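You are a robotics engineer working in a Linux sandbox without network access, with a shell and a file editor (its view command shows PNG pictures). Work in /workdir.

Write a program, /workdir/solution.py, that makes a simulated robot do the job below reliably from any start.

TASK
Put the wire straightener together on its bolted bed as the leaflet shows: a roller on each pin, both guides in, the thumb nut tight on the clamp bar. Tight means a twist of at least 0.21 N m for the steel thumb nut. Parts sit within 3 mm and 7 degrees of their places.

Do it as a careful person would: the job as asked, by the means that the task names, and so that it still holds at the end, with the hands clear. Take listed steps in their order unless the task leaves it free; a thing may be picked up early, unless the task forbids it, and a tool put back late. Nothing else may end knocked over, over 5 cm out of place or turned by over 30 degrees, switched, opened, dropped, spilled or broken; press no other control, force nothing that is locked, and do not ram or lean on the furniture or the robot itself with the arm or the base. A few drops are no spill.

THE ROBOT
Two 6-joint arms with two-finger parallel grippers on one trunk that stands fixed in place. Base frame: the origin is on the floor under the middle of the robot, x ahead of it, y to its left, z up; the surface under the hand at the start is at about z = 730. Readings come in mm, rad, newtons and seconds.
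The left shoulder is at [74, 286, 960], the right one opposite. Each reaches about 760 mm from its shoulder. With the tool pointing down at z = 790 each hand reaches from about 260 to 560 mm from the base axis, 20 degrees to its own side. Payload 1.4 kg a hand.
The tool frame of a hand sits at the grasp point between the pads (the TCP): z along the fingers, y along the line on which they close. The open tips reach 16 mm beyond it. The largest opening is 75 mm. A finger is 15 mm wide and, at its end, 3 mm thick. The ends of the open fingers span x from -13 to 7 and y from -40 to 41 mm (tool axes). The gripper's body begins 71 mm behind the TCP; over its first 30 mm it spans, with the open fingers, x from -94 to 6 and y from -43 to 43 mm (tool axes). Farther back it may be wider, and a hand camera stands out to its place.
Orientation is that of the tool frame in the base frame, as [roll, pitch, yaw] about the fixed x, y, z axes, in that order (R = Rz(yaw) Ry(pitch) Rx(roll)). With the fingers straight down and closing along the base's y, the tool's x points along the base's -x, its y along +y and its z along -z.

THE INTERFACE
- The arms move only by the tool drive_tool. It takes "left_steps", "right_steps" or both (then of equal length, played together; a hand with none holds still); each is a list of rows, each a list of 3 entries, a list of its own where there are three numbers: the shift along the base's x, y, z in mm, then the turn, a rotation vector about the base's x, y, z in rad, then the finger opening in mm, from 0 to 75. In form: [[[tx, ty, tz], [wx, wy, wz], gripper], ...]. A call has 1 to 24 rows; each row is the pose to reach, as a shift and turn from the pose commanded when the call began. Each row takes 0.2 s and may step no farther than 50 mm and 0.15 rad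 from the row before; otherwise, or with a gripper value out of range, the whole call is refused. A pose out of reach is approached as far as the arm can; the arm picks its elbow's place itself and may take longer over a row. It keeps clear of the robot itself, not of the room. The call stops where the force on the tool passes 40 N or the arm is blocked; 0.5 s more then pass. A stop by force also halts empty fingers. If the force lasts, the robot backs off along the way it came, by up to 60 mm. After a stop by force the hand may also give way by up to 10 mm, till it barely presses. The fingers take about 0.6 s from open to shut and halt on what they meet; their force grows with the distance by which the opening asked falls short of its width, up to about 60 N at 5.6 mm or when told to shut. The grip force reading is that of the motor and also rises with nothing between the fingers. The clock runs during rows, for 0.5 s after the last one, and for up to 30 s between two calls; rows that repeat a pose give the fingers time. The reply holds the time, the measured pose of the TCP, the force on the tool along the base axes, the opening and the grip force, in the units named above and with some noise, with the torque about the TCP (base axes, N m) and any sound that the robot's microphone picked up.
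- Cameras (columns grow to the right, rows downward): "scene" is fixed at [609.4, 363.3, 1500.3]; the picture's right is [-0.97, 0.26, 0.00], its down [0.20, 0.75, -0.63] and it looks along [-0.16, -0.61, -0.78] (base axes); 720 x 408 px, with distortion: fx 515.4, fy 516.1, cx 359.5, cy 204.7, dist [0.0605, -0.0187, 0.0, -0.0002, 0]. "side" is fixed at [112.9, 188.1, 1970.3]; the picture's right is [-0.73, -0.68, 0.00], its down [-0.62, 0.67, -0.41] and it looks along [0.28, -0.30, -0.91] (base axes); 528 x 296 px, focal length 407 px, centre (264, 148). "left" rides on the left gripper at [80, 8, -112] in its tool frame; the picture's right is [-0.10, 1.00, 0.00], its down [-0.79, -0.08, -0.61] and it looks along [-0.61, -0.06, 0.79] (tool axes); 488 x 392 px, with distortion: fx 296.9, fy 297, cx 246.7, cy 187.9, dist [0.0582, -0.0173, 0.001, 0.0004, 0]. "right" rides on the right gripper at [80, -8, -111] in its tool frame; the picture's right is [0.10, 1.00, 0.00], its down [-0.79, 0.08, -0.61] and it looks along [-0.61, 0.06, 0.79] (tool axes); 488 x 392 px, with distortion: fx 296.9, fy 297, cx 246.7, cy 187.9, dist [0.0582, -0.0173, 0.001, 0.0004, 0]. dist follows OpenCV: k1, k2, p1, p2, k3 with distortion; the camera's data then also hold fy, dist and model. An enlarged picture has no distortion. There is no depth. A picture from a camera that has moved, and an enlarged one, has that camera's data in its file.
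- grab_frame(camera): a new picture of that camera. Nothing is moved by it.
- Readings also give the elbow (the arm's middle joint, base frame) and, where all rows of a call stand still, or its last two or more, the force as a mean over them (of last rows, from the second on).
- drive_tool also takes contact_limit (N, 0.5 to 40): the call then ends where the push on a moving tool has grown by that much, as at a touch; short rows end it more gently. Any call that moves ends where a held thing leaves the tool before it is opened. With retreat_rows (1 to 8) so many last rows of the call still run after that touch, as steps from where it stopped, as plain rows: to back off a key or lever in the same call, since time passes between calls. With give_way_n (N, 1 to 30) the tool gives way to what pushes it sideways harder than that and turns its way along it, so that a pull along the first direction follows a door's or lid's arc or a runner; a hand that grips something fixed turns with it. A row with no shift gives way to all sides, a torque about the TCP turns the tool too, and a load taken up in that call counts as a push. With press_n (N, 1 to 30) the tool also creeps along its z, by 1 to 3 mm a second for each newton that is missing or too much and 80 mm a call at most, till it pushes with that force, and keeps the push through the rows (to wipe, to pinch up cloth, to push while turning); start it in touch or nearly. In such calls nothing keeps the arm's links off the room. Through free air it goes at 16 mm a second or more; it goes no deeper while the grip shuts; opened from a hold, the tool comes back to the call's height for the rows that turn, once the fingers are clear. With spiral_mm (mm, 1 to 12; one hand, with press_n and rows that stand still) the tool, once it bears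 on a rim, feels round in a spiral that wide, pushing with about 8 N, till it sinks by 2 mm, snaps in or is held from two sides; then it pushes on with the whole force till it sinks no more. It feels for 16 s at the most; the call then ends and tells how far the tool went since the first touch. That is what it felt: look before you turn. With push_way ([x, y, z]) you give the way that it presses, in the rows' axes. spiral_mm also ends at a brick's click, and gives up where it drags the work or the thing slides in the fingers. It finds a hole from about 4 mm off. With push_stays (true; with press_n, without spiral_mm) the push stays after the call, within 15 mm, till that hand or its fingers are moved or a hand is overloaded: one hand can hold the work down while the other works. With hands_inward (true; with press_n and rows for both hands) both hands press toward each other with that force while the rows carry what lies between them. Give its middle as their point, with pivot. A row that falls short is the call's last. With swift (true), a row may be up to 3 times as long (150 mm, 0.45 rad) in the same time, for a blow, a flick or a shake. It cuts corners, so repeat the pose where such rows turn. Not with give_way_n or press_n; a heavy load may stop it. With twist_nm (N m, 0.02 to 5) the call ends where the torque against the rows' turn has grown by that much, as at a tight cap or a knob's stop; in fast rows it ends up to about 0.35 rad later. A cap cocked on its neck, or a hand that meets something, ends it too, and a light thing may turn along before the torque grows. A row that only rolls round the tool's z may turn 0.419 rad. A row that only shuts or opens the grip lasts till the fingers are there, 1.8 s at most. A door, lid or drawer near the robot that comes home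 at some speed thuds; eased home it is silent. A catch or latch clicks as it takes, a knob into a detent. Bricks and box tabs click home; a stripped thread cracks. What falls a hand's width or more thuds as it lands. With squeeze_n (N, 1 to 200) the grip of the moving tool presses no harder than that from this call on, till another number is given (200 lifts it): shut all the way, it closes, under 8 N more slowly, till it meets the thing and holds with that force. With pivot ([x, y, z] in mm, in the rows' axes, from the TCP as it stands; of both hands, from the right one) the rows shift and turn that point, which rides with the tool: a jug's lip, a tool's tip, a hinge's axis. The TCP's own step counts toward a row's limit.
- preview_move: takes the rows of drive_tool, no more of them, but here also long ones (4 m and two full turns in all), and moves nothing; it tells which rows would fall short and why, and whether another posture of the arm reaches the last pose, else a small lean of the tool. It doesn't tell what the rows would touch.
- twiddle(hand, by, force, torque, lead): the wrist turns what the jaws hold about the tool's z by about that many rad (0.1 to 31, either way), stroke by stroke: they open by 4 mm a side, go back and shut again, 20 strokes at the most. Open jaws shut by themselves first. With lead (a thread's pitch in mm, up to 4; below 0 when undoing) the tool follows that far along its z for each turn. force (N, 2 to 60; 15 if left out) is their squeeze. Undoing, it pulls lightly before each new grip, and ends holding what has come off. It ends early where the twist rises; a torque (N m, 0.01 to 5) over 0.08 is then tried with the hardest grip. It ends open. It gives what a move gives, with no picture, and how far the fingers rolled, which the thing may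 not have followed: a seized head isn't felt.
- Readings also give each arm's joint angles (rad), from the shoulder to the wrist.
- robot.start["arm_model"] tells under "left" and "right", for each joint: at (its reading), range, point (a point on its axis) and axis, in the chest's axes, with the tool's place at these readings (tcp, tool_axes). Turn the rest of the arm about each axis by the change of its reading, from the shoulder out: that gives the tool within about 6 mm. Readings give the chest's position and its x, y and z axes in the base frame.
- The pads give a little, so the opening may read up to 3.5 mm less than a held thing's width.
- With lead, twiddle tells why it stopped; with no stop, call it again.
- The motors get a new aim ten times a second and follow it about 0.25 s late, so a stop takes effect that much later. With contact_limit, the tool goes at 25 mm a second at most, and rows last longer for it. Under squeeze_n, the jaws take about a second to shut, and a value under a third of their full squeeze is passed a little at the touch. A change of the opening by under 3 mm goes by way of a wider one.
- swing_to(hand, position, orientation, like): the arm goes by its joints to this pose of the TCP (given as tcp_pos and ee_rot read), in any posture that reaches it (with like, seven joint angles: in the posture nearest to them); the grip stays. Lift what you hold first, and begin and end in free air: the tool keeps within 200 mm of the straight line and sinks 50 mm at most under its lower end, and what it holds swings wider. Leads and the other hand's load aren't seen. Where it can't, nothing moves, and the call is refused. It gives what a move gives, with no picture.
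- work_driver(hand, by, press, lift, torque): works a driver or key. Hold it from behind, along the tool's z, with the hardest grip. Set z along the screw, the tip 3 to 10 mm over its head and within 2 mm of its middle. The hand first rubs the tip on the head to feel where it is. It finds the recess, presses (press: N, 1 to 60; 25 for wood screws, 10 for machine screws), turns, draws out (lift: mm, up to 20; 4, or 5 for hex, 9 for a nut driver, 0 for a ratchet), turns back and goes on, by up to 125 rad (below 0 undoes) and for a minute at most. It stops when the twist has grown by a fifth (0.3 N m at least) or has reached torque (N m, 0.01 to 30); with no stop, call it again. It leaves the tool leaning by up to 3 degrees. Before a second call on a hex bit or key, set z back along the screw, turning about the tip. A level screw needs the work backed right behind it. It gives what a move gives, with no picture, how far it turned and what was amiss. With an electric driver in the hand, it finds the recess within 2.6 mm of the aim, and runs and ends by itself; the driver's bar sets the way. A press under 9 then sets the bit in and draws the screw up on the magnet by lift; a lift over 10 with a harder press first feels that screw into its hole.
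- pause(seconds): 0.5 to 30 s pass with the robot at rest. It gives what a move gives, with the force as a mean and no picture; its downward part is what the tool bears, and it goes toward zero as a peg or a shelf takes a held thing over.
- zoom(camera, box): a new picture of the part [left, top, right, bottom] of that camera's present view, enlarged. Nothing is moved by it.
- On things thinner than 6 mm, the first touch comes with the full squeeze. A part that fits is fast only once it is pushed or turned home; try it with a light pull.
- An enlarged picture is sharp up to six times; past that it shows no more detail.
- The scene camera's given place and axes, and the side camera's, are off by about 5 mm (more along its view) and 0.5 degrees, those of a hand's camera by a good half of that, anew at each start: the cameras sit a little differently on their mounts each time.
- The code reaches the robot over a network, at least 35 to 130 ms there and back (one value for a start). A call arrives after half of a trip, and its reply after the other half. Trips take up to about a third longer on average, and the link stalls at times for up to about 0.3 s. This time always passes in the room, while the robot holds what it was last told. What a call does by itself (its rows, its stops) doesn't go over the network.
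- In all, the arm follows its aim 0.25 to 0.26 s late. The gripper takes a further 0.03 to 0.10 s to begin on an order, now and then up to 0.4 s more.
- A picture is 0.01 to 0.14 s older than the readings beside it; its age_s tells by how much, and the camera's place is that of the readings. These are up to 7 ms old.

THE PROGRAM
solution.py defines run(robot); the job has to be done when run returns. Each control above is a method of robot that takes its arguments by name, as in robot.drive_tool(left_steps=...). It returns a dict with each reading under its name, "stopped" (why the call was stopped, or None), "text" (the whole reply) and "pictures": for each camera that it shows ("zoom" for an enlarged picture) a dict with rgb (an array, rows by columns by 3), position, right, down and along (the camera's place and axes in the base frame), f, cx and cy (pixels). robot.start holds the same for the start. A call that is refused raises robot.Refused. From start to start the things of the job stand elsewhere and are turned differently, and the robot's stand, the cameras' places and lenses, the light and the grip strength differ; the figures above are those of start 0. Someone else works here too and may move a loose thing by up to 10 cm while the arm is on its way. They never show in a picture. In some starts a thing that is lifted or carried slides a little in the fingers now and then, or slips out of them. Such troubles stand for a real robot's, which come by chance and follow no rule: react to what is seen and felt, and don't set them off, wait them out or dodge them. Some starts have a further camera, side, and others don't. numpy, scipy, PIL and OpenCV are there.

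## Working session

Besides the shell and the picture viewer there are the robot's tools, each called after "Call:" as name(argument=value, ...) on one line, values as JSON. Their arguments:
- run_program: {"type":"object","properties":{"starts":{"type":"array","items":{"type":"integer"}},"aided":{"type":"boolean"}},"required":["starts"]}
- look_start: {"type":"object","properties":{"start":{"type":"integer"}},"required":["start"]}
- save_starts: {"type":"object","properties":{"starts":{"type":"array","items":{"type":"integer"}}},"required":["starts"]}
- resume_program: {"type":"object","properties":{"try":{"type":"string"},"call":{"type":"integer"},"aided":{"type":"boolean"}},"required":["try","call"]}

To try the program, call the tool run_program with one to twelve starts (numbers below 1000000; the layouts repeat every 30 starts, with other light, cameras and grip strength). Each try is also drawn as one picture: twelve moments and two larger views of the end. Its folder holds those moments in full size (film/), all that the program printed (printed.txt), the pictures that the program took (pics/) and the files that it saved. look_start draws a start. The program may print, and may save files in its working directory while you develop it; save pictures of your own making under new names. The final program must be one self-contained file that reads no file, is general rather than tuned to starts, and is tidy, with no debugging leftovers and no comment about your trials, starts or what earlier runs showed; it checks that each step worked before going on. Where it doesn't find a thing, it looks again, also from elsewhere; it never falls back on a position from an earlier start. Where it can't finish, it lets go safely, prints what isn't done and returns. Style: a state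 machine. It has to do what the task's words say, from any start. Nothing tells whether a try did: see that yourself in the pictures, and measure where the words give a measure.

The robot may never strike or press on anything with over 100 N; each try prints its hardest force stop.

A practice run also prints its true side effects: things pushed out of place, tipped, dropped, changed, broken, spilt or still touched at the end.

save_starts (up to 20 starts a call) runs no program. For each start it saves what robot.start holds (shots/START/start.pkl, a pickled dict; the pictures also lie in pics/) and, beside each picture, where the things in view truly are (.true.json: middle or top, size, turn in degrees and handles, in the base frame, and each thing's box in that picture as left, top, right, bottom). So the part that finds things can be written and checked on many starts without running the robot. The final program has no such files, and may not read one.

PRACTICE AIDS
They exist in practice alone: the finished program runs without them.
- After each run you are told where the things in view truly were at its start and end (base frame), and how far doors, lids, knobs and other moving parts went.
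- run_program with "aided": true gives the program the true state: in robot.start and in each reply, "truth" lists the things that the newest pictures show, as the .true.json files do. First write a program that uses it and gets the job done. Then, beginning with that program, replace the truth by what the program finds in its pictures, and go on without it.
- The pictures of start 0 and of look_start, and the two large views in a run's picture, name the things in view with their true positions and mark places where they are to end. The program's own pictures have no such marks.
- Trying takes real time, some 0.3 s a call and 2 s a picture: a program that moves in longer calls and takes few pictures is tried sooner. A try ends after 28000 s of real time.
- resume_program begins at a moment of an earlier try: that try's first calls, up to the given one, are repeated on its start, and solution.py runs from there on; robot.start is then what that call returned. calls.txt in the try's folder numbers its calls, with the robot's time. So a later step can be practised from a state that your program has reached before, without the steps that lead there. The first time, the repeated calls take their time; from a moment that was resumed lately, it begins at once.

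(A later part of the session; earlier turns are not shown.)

```bash
cd /workdir; ls runs | tail -8; ls runs/015_start0; cut -c1-220 runs/015_start0/log.txt
```

```text
012_start0
013_start1
013_start11
014_start0
015_start0
015_start1
015_start17
015_start4
calls.txt
film
film.png
log.txt
pics
printed.txt
rec.pkl
solution.py
   1    0.0 room -318.0 -432.0
   1    0.0 SURVEY cpu 0
   2    4.6   travel l (-259.2 388.2 290.0 yaw -160 lean 0.0) miss [-2.3 -0.2 -0.6 | 0.0 0.2 0.1] F [1.5 0.3 1.3] gap 74.9
   3    6.8   travel r (-243.1 -285.3 290.0 yaw -180 lean 0.0) miss [-0.8 -2.3 -1.7 | -0.1 0.2 0.0] F [2.2 0.  2.1] gap 75.0
   9    6.8   loose ['roller -195,115 0.83', 'roller -221,-128 0.80', 'bar 73,-161 0.79', 'roller -70,-339 0.79', 'roller -91,-275 0.78', 'roller -204,-361 0.78', 'block -127,-82 0.78', 'rack -82,-173 0.77', 'guide -270,
   9    6.8 CHOOSE cpu 5
   9    6.8   PLAN slide block left cost 4.3 width 44 pick (-131.5 -71.7 27.9 yaw 112 lean 30.0) place (2.8 11.5 45.8 yaw 90 lean 30.0) seat
   9    6.8 APPROACH cpu 5
  10   16.6   travel l (-104.1 70.9 158.2 yaw 146 lean 30.0) miss [0.6 -1.3 0.1 | -0.1 0.0 0.3] F [ 0.2 -0.2  0.9] gap 74.9
  11   16.6   camera pic 12 wide True sup 0.66 shown 0.98 [1.0 14.7 -6.4 | 1.2 4.2 1.8] sd [1.0 1.1 1.5 | 0.2 0.3 0.2]
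  12   19.8   travel l (-90.6 -1.2 127.4 yaw -179 lean 25.0) miss [-0.5 -0.4 0.9 | -0.3 -0.1 -0.7] F [-2.9  3.  -0.1] gap 74.9
  13   19.8   camera pic 14 wide True sup 0.65 shown 0.99 [-1.7 -0.9 1.2 | 0.1 -0.0 -0.3] sd [0.6 1.5 0.9 | 0.2 0.2 0.2]
  14   24.4   travel l (-32.1 84.7 127.4 yaw 111 lean 25.0) miss [1.0 0.8 -0.7 | 0.3 0.2 0.4] F [0.1 0.3 1. ] gap 74.9
  15   24.4   camera pic 16 wide True sup 0.67 shown 0.85 [-0.7 -2.6 0.2 | 0.5 0.6 0.1] sd [0.9 0.5 0.9 | 0.2 0.2 0.1]
  16   27.9   travel l (-67.6 0.8 138.3 yaw 142 lean 21.5) miss [-0.4 -1.3 0.8 | -0.3 0.2 -0.4] F [-3.6  4.8 -0.7] gap 74.9
  17   27.9   camera pic 18 wide True sup 0.68 shown 0.81 [-1.1 0.2 -0.3 | -0.2 -0.3 -0.2] sd [0.8 1.3 0.9 | 0.2 0.2 0.2]
  18   31.5   travel l (-97.4 90.7 135.4 yaw 162 lean 49.7) miss [-1.5 1.7 -2.1 | 0.2 0.5 0.4] F [ 2.6 -1.7 -1.8] gap 74.9
  19   31.5   camera pic 20 wide True sup 0.65 shown 0.92 [1.0 0.6 -1.2 | -0.2 0.8 -0.1] sd [0.9 0.7 1.0 | 0.1 0.2 0.2]
  20   34.9   travel l (-131.5 -71.7 87.3 yaw 112 lean 30.0) miss [1.1 -3.5 2.1 | -0.3 -0.2 0.1] F [-0.3  0.4  0.7] gap 52.1
  21   34.9   locate slide block pic 22 score 0.71 [-0.4 -1.0 1.8 | 0.2 0.4 -0.0] (-127.5 -83.4 9.8 yaw -68 lean 0.4)
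  21   34.9    truth [-127.   -86.7    8. ] yaw -67 tilt 0
  21   34.9 GRASP cpu 7
  22   36.9   glide l (-131.8 -72.8 41.3 yaw 112 lean 29.6) miss [-1.8 2.2 -0.1 | -0.1 0.0 0.2] F [-1.3  0.1  1.6] gap 52.1
  23   36.9   locate slide block pic 24 score 0.68 [0.4 -0.5 -1.1 | -0.0 -0.2 0.1] (-127.2 -83.9 8.7 yaw -68 lean 0.3)
  24   38.3   glide l (-131.4 -73.2 36.1 yaw 113 lean 30.0) miss [0.7 0.4 0.6 | 0.0 -0.2 0.2] F [-2.3  2.5  1.1] gap 52.1
  25   39.7   glide l (-131.4 -73.2 28.6 yaw 113 lean 30.0) miss [-0.2 -0.5 -1.0 | -0.2 -0.0 -0.2] F [-0.3 -0.5  1.4] gap 52.1
  26   41.4   fingers 0 -> 44.1 60.1 N, hand moved [0.0 -0.1 -0.1 | -0.0 0.0 0.1]
  27   43.2   glide l (-131.5 -73.3 97.7 yaw 113 lean 29.7) miss [-4.6 7.3 -8.2 | 1.8 1.3 -0.1] F [ 0.2  0.1 -7.1] gap 44.1
  27   43.2 CARRY cpu 7
  28   45.9   travel l (3.1 11.2 96.8 yaw 90 lean 30.4) miss [3.1 2.2 0.4 | 0.7 -0.5 0.3] F [-5.9  3.3 -4.6] gap 44.1
  29   45.9   camera pic 30 wide False sup 0.60 shown 0.35 [-2.1 1.8 -0.5 | 0.3 -0.2 0.2] sd [0.6 0.4 0.5 | 0.2 0.2 0.1]
  30   45.9   fit BLOCK pic 31 sup 0.67 shown 1.00 [-1.0 0.1 0.4 | 0.2 -0.1 -0.1] sd [0.1 0.0 0.1 | 0.1 0.1 0.1]
  30   45.9 INSERT cpu 7
  31   48.2   glide l (2.9 12.2 59.7 yaw 90 lean 30.2) miss [-1.4 0.1 -2.3 | 0.3 0.0 0.1] F [-0.2 -0.2 -3.3] gap 44.1
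  32   48.2   camera pic 33 wide False sup 0.64 shown 0.42 [0.5 -0.3 0.1 | -0.0 0.3 0.0] sd [0.4 0.2 0.3 | 0.1 0.1 0.1]
  33   49.6   glide l (2.8 12.1 57.2 yaw 90 lean 29.9) miss [-1.3 0.2 -2.2 | 0.0 0.4 0.1] F [ 5.7 -2.3 -4.1] gap 44.1
  34   50.8   glide l (2.8 12.1 57.2 yaw 90 lean 29.9) miss [0.3 -0.4 0.2 | -0.1 -0.1 -0.1] F [ 4.3 -3.5 -4.5] gap 44.1
  35   52.3   glide l (2.8 12.1 54.7 yaw 90 lean 29.9) miss [-0.6 0.0 0.0 | -0.1 -0.1 -0.0] F [-5.9  3.2 -4.9] gap 44.1
  36   54.3   glide l (2.8 12.1 46.7 yaw 90 lean 29.9) miss [1.6 -1.5 5.4 | -0.3 -0.3 -0.1] F [-0.7  0.4  3.2] gap 44.1
  36   54.3   DEPTH slide block 0.6 off [ 1.7 -1.5] truth [ 5.6 -6.1 34. ] yaw -90 tilt 1
  37   59.7   DEPTH slide block -0.4 off [ 3.7 -4.8] truth [ 7.6 -8.1 34. ] yaw -91 tilt 2
  38   61.1   glide l (2.9 12.2 59.7 yaw 90 lean 30.2) miss [0.5 -0.1 -0.3 | 0.0 0.0 -0.2] F [ 4.4 -1.7 -6.8] gap 44.1
  39   61.1   camera pic 40 wide False sup 0.66 shown 0.40 [-0.7 -0.7 -2.1 | 0.0 0.1 -0.2] sd [0.4 0.2 0.3 | 0.1 0.1 0.1]
  40   62.5   glide l (3.0 12.4 57.1 yaw 90 lean 30.5) miss [-1.5 1.9 -1.0 | 0.4 0.1 -0.2] F [-0.6  0.1 -6.1] gap 44.1
  41   63.7   glide l (3.0 12.4 57.1 yaw 90 lean 30.5) miss [1.5 0.2 1.5 | 0.1 -0.4 -0.0] F [-4.9  2.5 -4.7] gap 44.1
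  42   65.3   glide l (3.0 12.4 54.6 yaw 90 lean 30.5) miss [0.1 0.9 0.1 | 0.3 -0.0 0.1] F [ 1.9 -1.2 -4.3] gap 44.1
  43   66.5   glide l (3.0 12.4 54.6 yaw 90 lean 30.5) miss [0.5 -0.4 1.0 | 0.1 -0.2 0.0] F [ 0.8 -0.4 -4.7] gap 44.1
  44   67.7   glide l (2.9 12.2 54.7 yaw 90 lean 30.3) miss [-0.4 -0.2 -0.5 | -0.1 -0.1 -0.1] F [-3.7  2.4 -3.3] gap 44.1
  45   69.6   glide l (2.9 12.2 46.7 yaw 90 lean 30.2) miss [2.1 -2.2 3.5 | -0.4 -0.5 -0.1] F [-6.   4.8  0.1] gap 44.1
  45   69.6   DEPTH slide block 2.5 off [ 2.2 -2.3] truth [ 7.6 -5.1 34. ] yaw -90 tilt 1
  46   75.0   DEPTH slide block 0.8 off [ 2.3 -6.4] truth [ 7.6 -8.1 34. ] yaw -90 tilt 2
  47   76.4   glide l (2.9 12.2 59.7 yaw 90 lean 30.2) miss [-0.9 0.2 -0.5 | -0.3 0.3 -0.0] F [-0.6 -0.2 -6.2] gap 44.1
  48   76.4   camera pic 49 wide False sup 0.65 shown 0.39 [-0.1 0.0 -0.2 | 0.1 0.0 0.0] sd [0.4 0.2 0.4 | 0.1 0.1 0.1]
  49   77.8   glide l (3.1 12.6 57.0 yaw 90 lean 30.9) miss [0.7 0.3 1.0 | -0.0 -0.1 0.1] F [-5.8  3.2 -3.4] gap 44.1
  50   79.2   glide l (2.9 12.2 54.7 yaw 90 lean 30.2) miss [-2.0 -1.1 0.7 | -0.3 0.4 -0.2] F [-2.4  1.6 -2.9] gap 44.1
  51   80.4   glide l (2.8 12.2 54.7 yaw 90 lean 30.1) miss [0.9 -1.3 1.3 | -0.3 -0.1 -0.1] F [-5.1  3.3 -3.7] gap 44.1
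  52   81.6   glide l (2.8 12.2 54.7 yaw 90 lean 30.1) miss [1.8 -1.5 1.8 | -0.3 -0.3 -0.0] F [ 1.8 -1.1 -3.7] gap 44.1
  53   83.9   glide l (2.9 12.2 46.7 yaw 90 lean 30.1) miss [2.6 -2.1 2.9 | -0.4 -0.4 -0.1] F [-5.4  4.6  1.5] gap 44.1
  53   83.9   DEPTH slide block 3.1 off [ 2.7 -2.2] truth [ 8.6 -5.1 34. ] yaw -90 tilt 1
  54   85.5   glide l (2.9 12.2 42.7 yaw 90 lean 30.1) miss [2.4 -1.7 6.0 | -0.5 -0.7 -0.0] F [-4.5  2.6  6.2] gap 44.1
  54   85.5    truth [ 8.6 -5.1 34. ] yaw -90 tilt 2
  54   85.5 RELEASE cpu 8
  55   86.7   fingers 50 -> 49.8 0.0 N, hand moved [-3.0 -1.4 -2.7 | -0.4 1.1 -0.0]
  56   87.7   glide l (2.2 9.1 55.5 yaw 90 lean 31.0) miss [1.6 -2.4 2.3 | -0.6 -0.5 -0.1] F [ 2.3 -1.  -1.7] gap 50.1
  57   89.3   glide l (2.2 9.1 87.6 yaw 90 lean 31.0) miss [1.8 -2.5 1.5 | -0.6 -0.4 0.0] F [-0.1  0.1 -2.5] gap 50.1
  58   89.3   camera pic 59 wide False sup 0.65 shown 0.46 [0.9 1.0 1.2 | -0.1 -0.2 0.1] sd [0.5 0.3 0.4 | 0.1 0.2 0.1]
  58   89.3   fit BLOCK pic 59 sup 0.51 shown 0.84 [2.0 4.7 7.1 | 0.8 -1.2 -0.6] sd [0.1 0.4 0.3 | 0.3 1.3 0.1]
  58   89.3    truth [ 4.6 -4.1 26. ] yaw -91 tilt 22
  58   89.3 CHOOSE cpu 8
  58   89.3   PLAN clamp bar right cost 1.7 width 22 pick (70.4 -163.0 20.6 yaw -136 lean 30.0) place (34.5 -0.0 48.8 yaw 180 lean 30.0) seat
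  58   89.3 APPROACH cpu 8
  60   96.2   travel l (-259.2 388.2 290.0 yaw -160 lean 0.0) miss [0.5 -1.0 1.4 | -0.4 -0.3 -0.4] F [1.6 0.1 0.7] gap 75.2
  61   99.8   travel r (-106.8 -66.8 158.2 yaw -148 lean 30.0) miss [-0.8 4.3 -0.5 | 0.5 0.4 0.1] F [ 0.3 -0.7  1.1] gap 75.0
  62   99.8   camera pic 63 wide True sup 0.65 shown 0.83 [-9.5 8.1 6.9 | 4.6 0.3 -3.6] sd [1.0 1.2 1.3 | 0.2 0.2 0.2]
  63  103.2   travel r (-35.4 -83.4 127.4 yaw -113 lean 25.0) miss [0.3 1.1 3.0 | -0.1 -0.3 -0.1] F [-3.2 -0.6  0.5] gap 75.0
  64  103.2   camera pic 65 wide True sup 0.63 shown 0.80 [-0.0 -3.6 -4.6 | 0.8 -0.6 -0.2] sd [0.9 0.5 0.9 | 0.2 0.2 0.1]
  65  107.9   travel r (-90.5 4.7 127.4 yaw 177 lean 25.0) miss [-1.0 0.2 -0.6 | -0.2 0.1 0.3] F [-2.2 -2.3  0.4] gap 75.0
  66  107.9   camera pic 67 wide True sup 0.61 shown 0.93 [-1.5 0.3 -2.8 | 0.3 -0.1 0.1] sd [0.7 1.5 1.0 | 0.2 0.3 0.2]
  67  111.4   travel r (-28.0 -61.6 138.3 yaw -152 lean 21.5) miss [-0.1 -3.1 1.7 | -0.2 0.0 -0.1] F [-5.6 -1.8 -0.2] gap 75.0
  68  111.4   camera pic 69 wide True sup 0.66 shown 0.87 [-1.1 -1.2 -1.9 | 0.1 -0.4 -0.4] sd [1.0 0.7 1.0 | 0.2 0.3 0.1]
  69  115.2   travel r (-122.3 -52.6 135.4 yaw -132 lean 49.7) miss [-0.3 3.2 -1.4 | 0.2 -0.1 0.2] F [1.7 1.8 0. ] gap 75.0
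  70  115.2   camera pic 71 wide True sup 0.61 shown 0.70 [-1.2 -1.5 -0.6 | -0.1 0.2 0.5] sd [1.0 1.2 1.1 | 0.2 0.2 0.2]
  71  118.8   travel r (70.4 -163.0 87.3 yaw -136 lean 30.0) miss [1.0 -1.7 2.2 | -0.0 -0.0 -0.3] F [-4.1 -1.1  0.1] gap 29.8
  72  118.8   locate clamp bar pic 73 score 0.77 [-0.7 1.8 -1.0 | -0.7 1.2 0.5] (72.2 -158.7 4.8 yaw 135 lean 1.4)
  72  118.8    truth [  74.3 -163.8    6. ] yaw -46 tilt 0
  72  118.8 GRASP cpu 10
  73  121.1   glide r (70.0 -161.0 34.2 yaw -136 lean 28.6) miss [1.4 1.3 -0.1 | 0.1 -0.6 0.2] F [-4.8 -0.3  0.8] gap 29.8
  74  121.1   locate clamp bar pic 75 score 0.79 [0.6 -0.2 -0.4 | 0.3 -0.1 -0.3] (72.8 -159.0 4.4 yaw 134 lean 1.2)
  75  122.4   glide r (70.6 -161.1 29.8 yaw -136 lean 28.6) miss [-0.1 0.1 1.2 | -0.0 -0.0 0.1] F [-1.5 -0.7  1. ] gap 29.8
  76  124.0   glide r (70.6 -161.2 19.3 yaw -136 lean 28.6) miss [-0.6 0.2 1.3 | -0.0 0.3 0.2] F [0.  0.2 0.7] gap 29.8
  77  125.2   fingers 0 -> 20.8 59.6 N, hand moved [0.3 -0.2 -0.1 | -0.0 -0.2 -0.2]
  78  127.1   glide r (70.6 -161.3 92.5 yaw -136 lean 28.9) miss [-2.1 -2.5 -4.3 | -0.3 0.6 -0.1] F [ 0.9  0.  -2.7] gap 20.8
  78  127.1 CARRY cpu 10
  79  130.3   travel r (34.3 0.1 92.1 yaw -180 lean 29.4) miss [-0.2 2.5 3.5 | 0.6 0.2 0.2] F [-2.3 -1.7 -0.7] gap 20.8
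  80  130.3   camera pic 81 wide False sup 0.54 shown 0.28 [-3.2 0.4 -2.4 | -0.0 -0.2 0.1] sd [0.6 0.7 0.6 | 0.1 0.2 0.1]
  81  130.3   fit BAR pic 82 sup 0.76 shown 0.73 [-0.9 0.2 0.9 | 0.1 -0.6 -0.5] sd [0.1 0.0 0.2 | 0.2 0.1 0.1]
  81  130.3 INSERT cpu 10
  82  132.0   glide r (33.2 -0.2 81.5 yaw 180 lean 28.8) miss [-1.4 -1.9 0.0 | -0.3 0.2 -0.0] F [-3.1 -1.2 -1.2] gap 20.8
  83  132.0   camera pic 84 wide False sup 0.59 shown 0.27 [0.2 -1.6 -0.1 | 0.2 0.0 0.1] sd [0.3 0.6 0.4 | 0.1 0.1 0.1]
  84  133.6   glide r (33.4 -0.5 79.1 yaw 179 lean 28.4) miss [1.0 -0.7 -0.1 | -0.0 -0.4 -0.3] F [-5.5 -3.6 -0.4] gap 20.8
  85  134.8   glide r (33.4 -0.5 79.1 yaw 179 lean 28.4) miss [-3.1 -2.3 -3.0 | -0.2 0.3 -0.0] F [-2.2 -1.4 -1.8] gap 20.8
  86  136.2   glide r (33.3 -0.5 76.6 yaw 179 lean 28.4) miss [-2.0 -1.8 0.5 | -0.2 0.1 -0.2] F [-5.7 -3.1 -1.1] gap 20.8
  87  137.7   glide r (33.3 -0.5 76.6 yaw 179 lean 28.4) miss [-0.9 -0.1 1.6 | 0.2 0.0 0.0] F [-3.3 -2.6 -0.2] gap 20.8
  88  138.8   glide r (33.3 -0.5 76.6 yaw 179 lean 28.4) miss [-0.5 -0.4 -0.5 | 0.2 -0.3 -0.1] F [ 1.5  1.  -0.4] gap 20.8
  89  140.7   glide r (33.3 -0.4 68.6 yaw 179 lean 28.4) miss [0.9 0.7 0.6 | 0.2 -0.4 -0.1] F [-2.5 -1.1  0.4] gap 20.8
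  89  140.7   DEPTH clamp bar 5.4 off [0.9 0.9] truth [37.6 -3.  54. ] yaw -90 tilt 1
  90  143.1   glide r (33.1 -0.2 48.6 yaw 179 lean 28.4) miss [1.3 -0.5 10.1 | -0.2 -0.3 0.2] F [-3.9 -0.9 15.6] gap 20.8
  90  143.1    truth [38.6 -3.  47. ] yaw -90 tilt 3
  90  143.1 RELEASE cpu 10
  91  144.3   fingers 28 -> 28.0 0.1 N, hand moved [0.5 0.5 -10.4 | 0.1 -0.1 -0.0]
  92  145.6   glide r (34.9 -0.2 60.8 yaw 180 lean 28.8) miss [1.8 1.0 -0.7 | 0.1 -0.3 0.1] F [ 1.2  0.7 -1.7] gap 28.0
  93  147.2   glide r (32.3 -1.7 87.5 yaw 180 lean 28.8) miss [0.9 0.2 -0.3 | 0.1 -0.3 0.0] F [ 0.5  1.4 -1.7] gap 28.0
  94  147.2   camera pic 95 wide False sup 0.57 shown 0.28 [0.0 -0.2 -0.9 | 0.1 0.2 0.2] sd [0.5 0.7 0.5 | 0.1 0.2 0.1]
  94  147.2   fit BAR pic 95 sup 0.32 shown 0.95 [0.0 0.2 1.4 | -0.8 1.8 0.6] sd [1.1 0.1 0.9 | 0.8 0.8 0.3]
  94  147.2    truth [38.6 -3.  46. ] yaw -90 tilt 7
  94  147.2 CHOOSE cpu 10
  94  147.2   PLAN thumb nut right cost 1.2 width 30 pick (80.2 -248.2 20.5 yaw 180 lean 30.0) place (35.0 -1.7 71.3 yaw -150 lean 29.9) seat
  94  147.2 APPROACH cpu 10
  95  150.6   travel r (80.2 -248.2 87.3 yaw 180 lean 30.0) miss [0.3 -0.9 -1.6 | -0.1 0.2 -0.1] F [ 5.7  1.  -1. ] gap 37.9
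  96  150.6   locate thumb nut pic 97 score 0.56 [2.3 1.4 -4.4 | -0.1 -0.2 -0.3] (85.9 -246.7 2.3 yaw -0 lean 0.3)
  96  150.6    truth [  84.7 -250.8    7. ] yaw 159 tilt 0
  96  150.6 GRASP cpu 10
  97  152.8   glide r (82.4 -246.7 33.1 yaw 180 lean 30.2) miss [-2.2 -0.2 1.8 | 0.0 0.0 0.0] F [-2.1 -1.1  1.2] gap 37.9
  98  152.8   locate thumb nut pic 99 score 0.56 [-0.3 -1.0 -0.7 | -0.2 0.1 -0.3] (85.7 -247.7 1.5 yaw -1 lean 0.3)
  99  154.2   glide r (82.1 -247.6 28.4 yaw 179 lean 30.1) miss [1.7 0.7 2.1 | 0.2 -0.2 0.0] F [-4.  -0.2  2. ] gap 37.9
 100  155.4   glide r (82.1 -247.6 28.4 yaw 179 lean 30.1) miss [0.8 0.2 1.3 | -0.1 -0.3 -0.0] F [1.7 0.3 0.9] gap 37.9
 101  157.1   glide r (82.1 -247.6 15.4 yaw 180 lean 30.1) miss [-2.6 0.6 -1.2 | -0.1 0.5 0.0] F [-3.4 -0.5  3.6] gap 37.9
 102  158.2   glide r (82.1 -247.5 15.4 yaw 180 lean 30.2) miss [3.3 0.6 2.0 | -0.0 -0.4 -0.1] F [ 0.  -1.5  0.4] gap 37.9
 103  159.5   fingers 0 -> 27.9 59.8 N, hand moved [-0.1 -0.1 -0.3 | -0.1 -0.1 -0.0]
 104  161.4   glide r (82.1 -247.6 93.4 yaw 180 lean 30.1) miss [0.0 -0.1 -1.9 | -0.0 -0.1 -0.0] F [-1.3  0.  -1.8] gap 27.9
 104  161.4 CARRY cpu 10
 105  165.2   travel r (37.7 -0.2 93.3 yaw -120 lean 30.3) miss [-1.6 -1.3 -1.3 | -0.2 0.6 0.2] F [0.3 1.  0.8] gap 27.9
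 106  165.2   camera pic 107 wide False sup 0.64 shown 0.38 [-0.3 -1.3 0.4 | -0.1 -0.4 -0.5] sd [0.5 0.4 0.5 | 0.1 0.2 0.1]
 107  165.2   fit NUT pic 108 sup 0.43 shown 0.87 [-1.7 0.7 1.1 | 0.4 -0.5 -0.2] sd [0.2 0.1 0.3 | 0.9 0.2 1.5]
 107  165.2 INSERT cpu 11
 108  166.9   glide r (37.7 -0.2 82.3 yaw -120 lean 30.3) miss [1.1 0.6 0.8 | -0.2 -0.2 -0.3] F [-4.6 -2.7  0.4] gap 27.9
 109  166.9   camera pic 110 wide False sup 0.64 shown 0.40 [-0.5 -0.9 -0.2 | 0.0 -0.0 -0.1] sd [0.5 0.4 0.4 | 0.1 0.2 0.1]
 110  168.5   glide r (37.7 -0.1 79.8 yaw -120 lean 30.3) miss [0.5 0.6 2.1 | 0.2 -0.4 0.2] F [ 0.5 -0.9  0.5] gap 27.9
 111  169.7   glide r (37.7 -0.1 79.8 yaw -120 lean 30.3) miss [-1.4 -0.8 -0.1 | -0.1 0.2 -0.0] F [-0.9  0.5  0.5] gap 27.9
 112  171.2   glide r (37.7 -0.1 77.3 yaw -120 lean 30.3) miss [-0.3 -0.1 -1.0 | -0.1 0.2 0.1] F [-2.  -1.1  0.1] gap 27.9
 113  172.8   glide r (37.7 -0.2 71.3 yaw -120 lean 30.3) miss [0.0 0.2 2.2 | 0.2 -0.2 -0.2] F [3.8 2.6 2.6] gap 27.9
 113  172.8    truth [37.6 -6.  60. ] yaw -139 tilt 1
 113  172.8 TIGHTEN cpu 11
 113  172.8   DEPTH thumb nut 1.8 off [0.1 0.2] truth [37.6 -6.  60. ] yaw -139 tilt 1
 113  172.8   sweep -59.99999999999999 0.0
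 114  176.0   NUT first [3.8 2.3 2.0 | 0.9 -0.9 0.1] F [-5.  -3.3  1.3] M [0.07, 0.01, 0.04] gap 27.9 truth [39.6 -1.  60. ] yaw 161 tilt 1
 114  176.0   DEPTH thumb nut 2.1 off [4.  2.5] truth [39.6 -1.  60. ] yaw 161 tilt 1
 115  177.2   fingers 42 -> 42.0 0.1 N, hand moved [-3.2 -1.5 -1.9 | -0.5 0.6 -0.1]
 115  177.2   sweep -59.99999999999999 59.99999999999999 (-5.9 -3.4 12.1 yaw -150 lean 50.0)
 116  178.8   glide r (38.1 0.8 87.4 yaw 180 lean 30.6) miss [0.4 0.5 -0.8 | 0.2 -0.3 0.1] F [ 5.2  3.6 -1.1] gap 42.0
 117  183.9   glide r (38.0 -6.8 85.5 yaw -90 lean 50.0) miss [0.3 -2.2 1.2 | -0.1 -0.0 -0.2] F [-4.1 -1.3  0.5] gap 42.0
 118  185.5   glide r (38.0 -6.8 69.5 yaw -90 lean 50.0) miss [-0.0 1.8 -0.0 | 0.0 0.1 0.2] F [0.1 0.1 0.3] gap 42.0
 119  185.5   camera pic 120 wide False sup 0.61 shown 0.38 [1.8 0.9 1.5 | -0.0 0.3 0.2] sd [0.5 0.3 0.3 | 0.1 0.1 0.2]
 120  185.5   fit NUT pic 121 sup 0.56 shown 1.00 [0.1 -1.5 2.2 | -4.3 1.9 0.0] sd [0.1 0.3 0.0 | 0.1 0.1 1.0]
 120  185.5   nut at (38.1 -1.5 59.6 yaw -0 lean 4.7)
 121  187.0   glide r (38.0 -6.8 71.7 yaw -90 lean 50.0) miss [-1.1 2.0 -0.2 | 0.7 0.2 0.1] F [ 4.1  1.6 -0.6] gap 42.0
 122  188.3   fingers 0 -> 27.8 60.0 N, hand moved [1.2 -0.7 -0.0 | -0.3 -0.3 -0.1]
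 124  194.9   NUT stroke 0 [-1.4 -0.3 0.6 | -0.1 0.1 0.0] F [-4.1 -4.2  0.6] M [0.04, 0.02, 0.03] gap 27.7 truth [38.6 -5.  60. ] yaw 45 tilt 1
 125  196.2   fingers 42 -> 42.2 0.0 N, hand moved [-2.2 -1.9 -2.0 | -0.3 0.4 -0.0]
 128  204.0   fingers 0 -> 29.0 59.8 N, hand moved [-0.1 -0.3 0.2 | -0.0 0.1 0.1]
 130  210.6   NUT stroke 1 [3.2 3.1 3.5 | 0.8 -0.9 0.5] F [-2.4 -3.   2.2] M [0.07, 0.0, 0.0] gap 29.0 truth [38.6  2.  60. ] yaw -56 tilt 5
 131  211.8   fingers 42 -> 42.2 0.0 N, hand moved [-2.8 -2.2 -2.2 | -0.7 1.0 -0.3]
 134  219.7   fingers 0 -> 28.1 60.4 N, hand moved [-0.3 -0.0 0.5 | 0.3 0.0 0.1]
 136  226.3   NUT stroke 2 [4.9 5.0 4.0 | 1.2 -1.7 0.2] F [-2.  -3.1  2.6] M [0.08, -0.03, 0.0] gap 27.8 truth [36.5  6.  61. ] yaw -151 tilt 11
 137  227.5   fingers 42 -> 42.0 0.1 N, hand moved [-2.8 -1.8 -2.1 | -0.3 0.7 -0.4]
 140  235.3   fingers 0 -> 28.5 60.0 N, hand moved [-0.4 -0.0 -0.3 | 0.2 -0.0 0.1]
 142  242.0   NUT stroke 3 [4.7 4.0 3.0 | 1.2 -1.2 -0.1] F [-2.3 -4.   2.8] M [0.06, -0.03, 0.01] gap 28.5 truth [35.5  6.  61. ] yaw 131 tilt 11
 143  243.4   fingers 42 -> 42.5 0.1 N, hand moved [-3.3 -3.0 -2.4 | -0.8 0.9 -0.1]
 146  250.0   camera pic 147 wide False sup 0.61 shown 0.41 [-0.1 1.4 0.0 | -0.0 0.1 0.2] sd [0.5 0.3 0.3 | 0.1 0.1 0.2]
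 147  250.0   fit NUT pic 148 sup 0.40 shown 1.00 [0.7 -2.5 1.0 | -0.7 0.2 -0.0] sd [0.1 0.3 0.0 | 0.2 0.2 1.0]
 147  250.0   nut at (38.7 -2.5 60.7 yaw -0 lean 0.7)
 148  251.5   glide r (38.0 -6.8 71.7 yaw -90 lean 50.0) miss [-0.4 0.5 -0.3 | 0.4 0.1 0.0] F [5.6 1.  1.1] gap 42.5
 149  252.7   fingers 0 -> 28.0 59.9 N, hand moved [1.4 0.1 0.4 | -0.3 -0.2 0.1]
 151  259.4   NUT stroke 4 [1.4 3.0 2.1 | 0.4 -0.4 0.3] F [-3.6 -3.6  2.6] M [0.03, 0.01, 0.0] gap 28.0 truth [32.5  4.  62. ] yaw 43 tilt 8
 152  260.6   fingers 42 -> 42.1 0.0 N, hand moved [-2.1 -1.4 -1.1 | -0.4 0.4 0.1]
 155  268.6   fingers 0 -> 0.0 40.5 N, hand moved [-0.2 -0.2 0.0 | 0.2 0.1 0.1]
 157  275.4   NUT stroke 5 [-1.0 1.9 0.0 | 0.6 0.1 0.3] F [-5.3 -3.6  0.6] M [0.03, 0.0, 0.01] gap 0.0 truth [310.  328.3  15. ] yaw 58 tilt 90
 157  275.4 RELEASE cpu 11
 158  276.6   fingers 42 -> 42.2 0.0 N, hand moved [-0.2 -0.6 0.5 | -0.2 -0.1 -0.1]
 159  277.8   glide r (30.9 4.6 87.3 yaw 150 lean 49.8) miss [-1.0 0.4 -3.3 | -0.2 0.1 0.1] F [ 0.3 -0.2 -1.5] gap 42.2
 160  279.0   glide r (30.9 4.6 85.7 yaw 150 lean 49.8) miss [-1.0 -1.3 0.8 | 0.1 0.1 -0.0] F [ 3.5  4.4 -1.4] gap 42.2
 161  279.0   camera pic 162 wide False sup 0.49 shown 0.26 [-0.5 0.3 -2.4 | -0.2 0.0 0.2] sd [0.4 0.5 0.4 | 0.1 0.1 0.2]
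 161  279.0   camera pic 162 wide True sup 0.48 shown 0.26 [-0.3 -0.2 -2.6 | -0.2 -0.0 0.3] sd [0.5 0.5 0.4 | 0.1 0.1 0.2]
 161  279.0    truth [310.  328.3  15. ] yaw 58 tilt 90
 161  279.0 CHOOSE cpu 11
 161  279.0 FINISH cpu 11
 162  284.2   travel r (-243.1 -285.3 290.0 yaw -180 lean 0.0) miss [-3.1 0.3 0.5 | 0.2 0.3 -0.1] F [ 0.1  0.5 -0.7] gap 75.1
 162  284.2 END cpu 11
```

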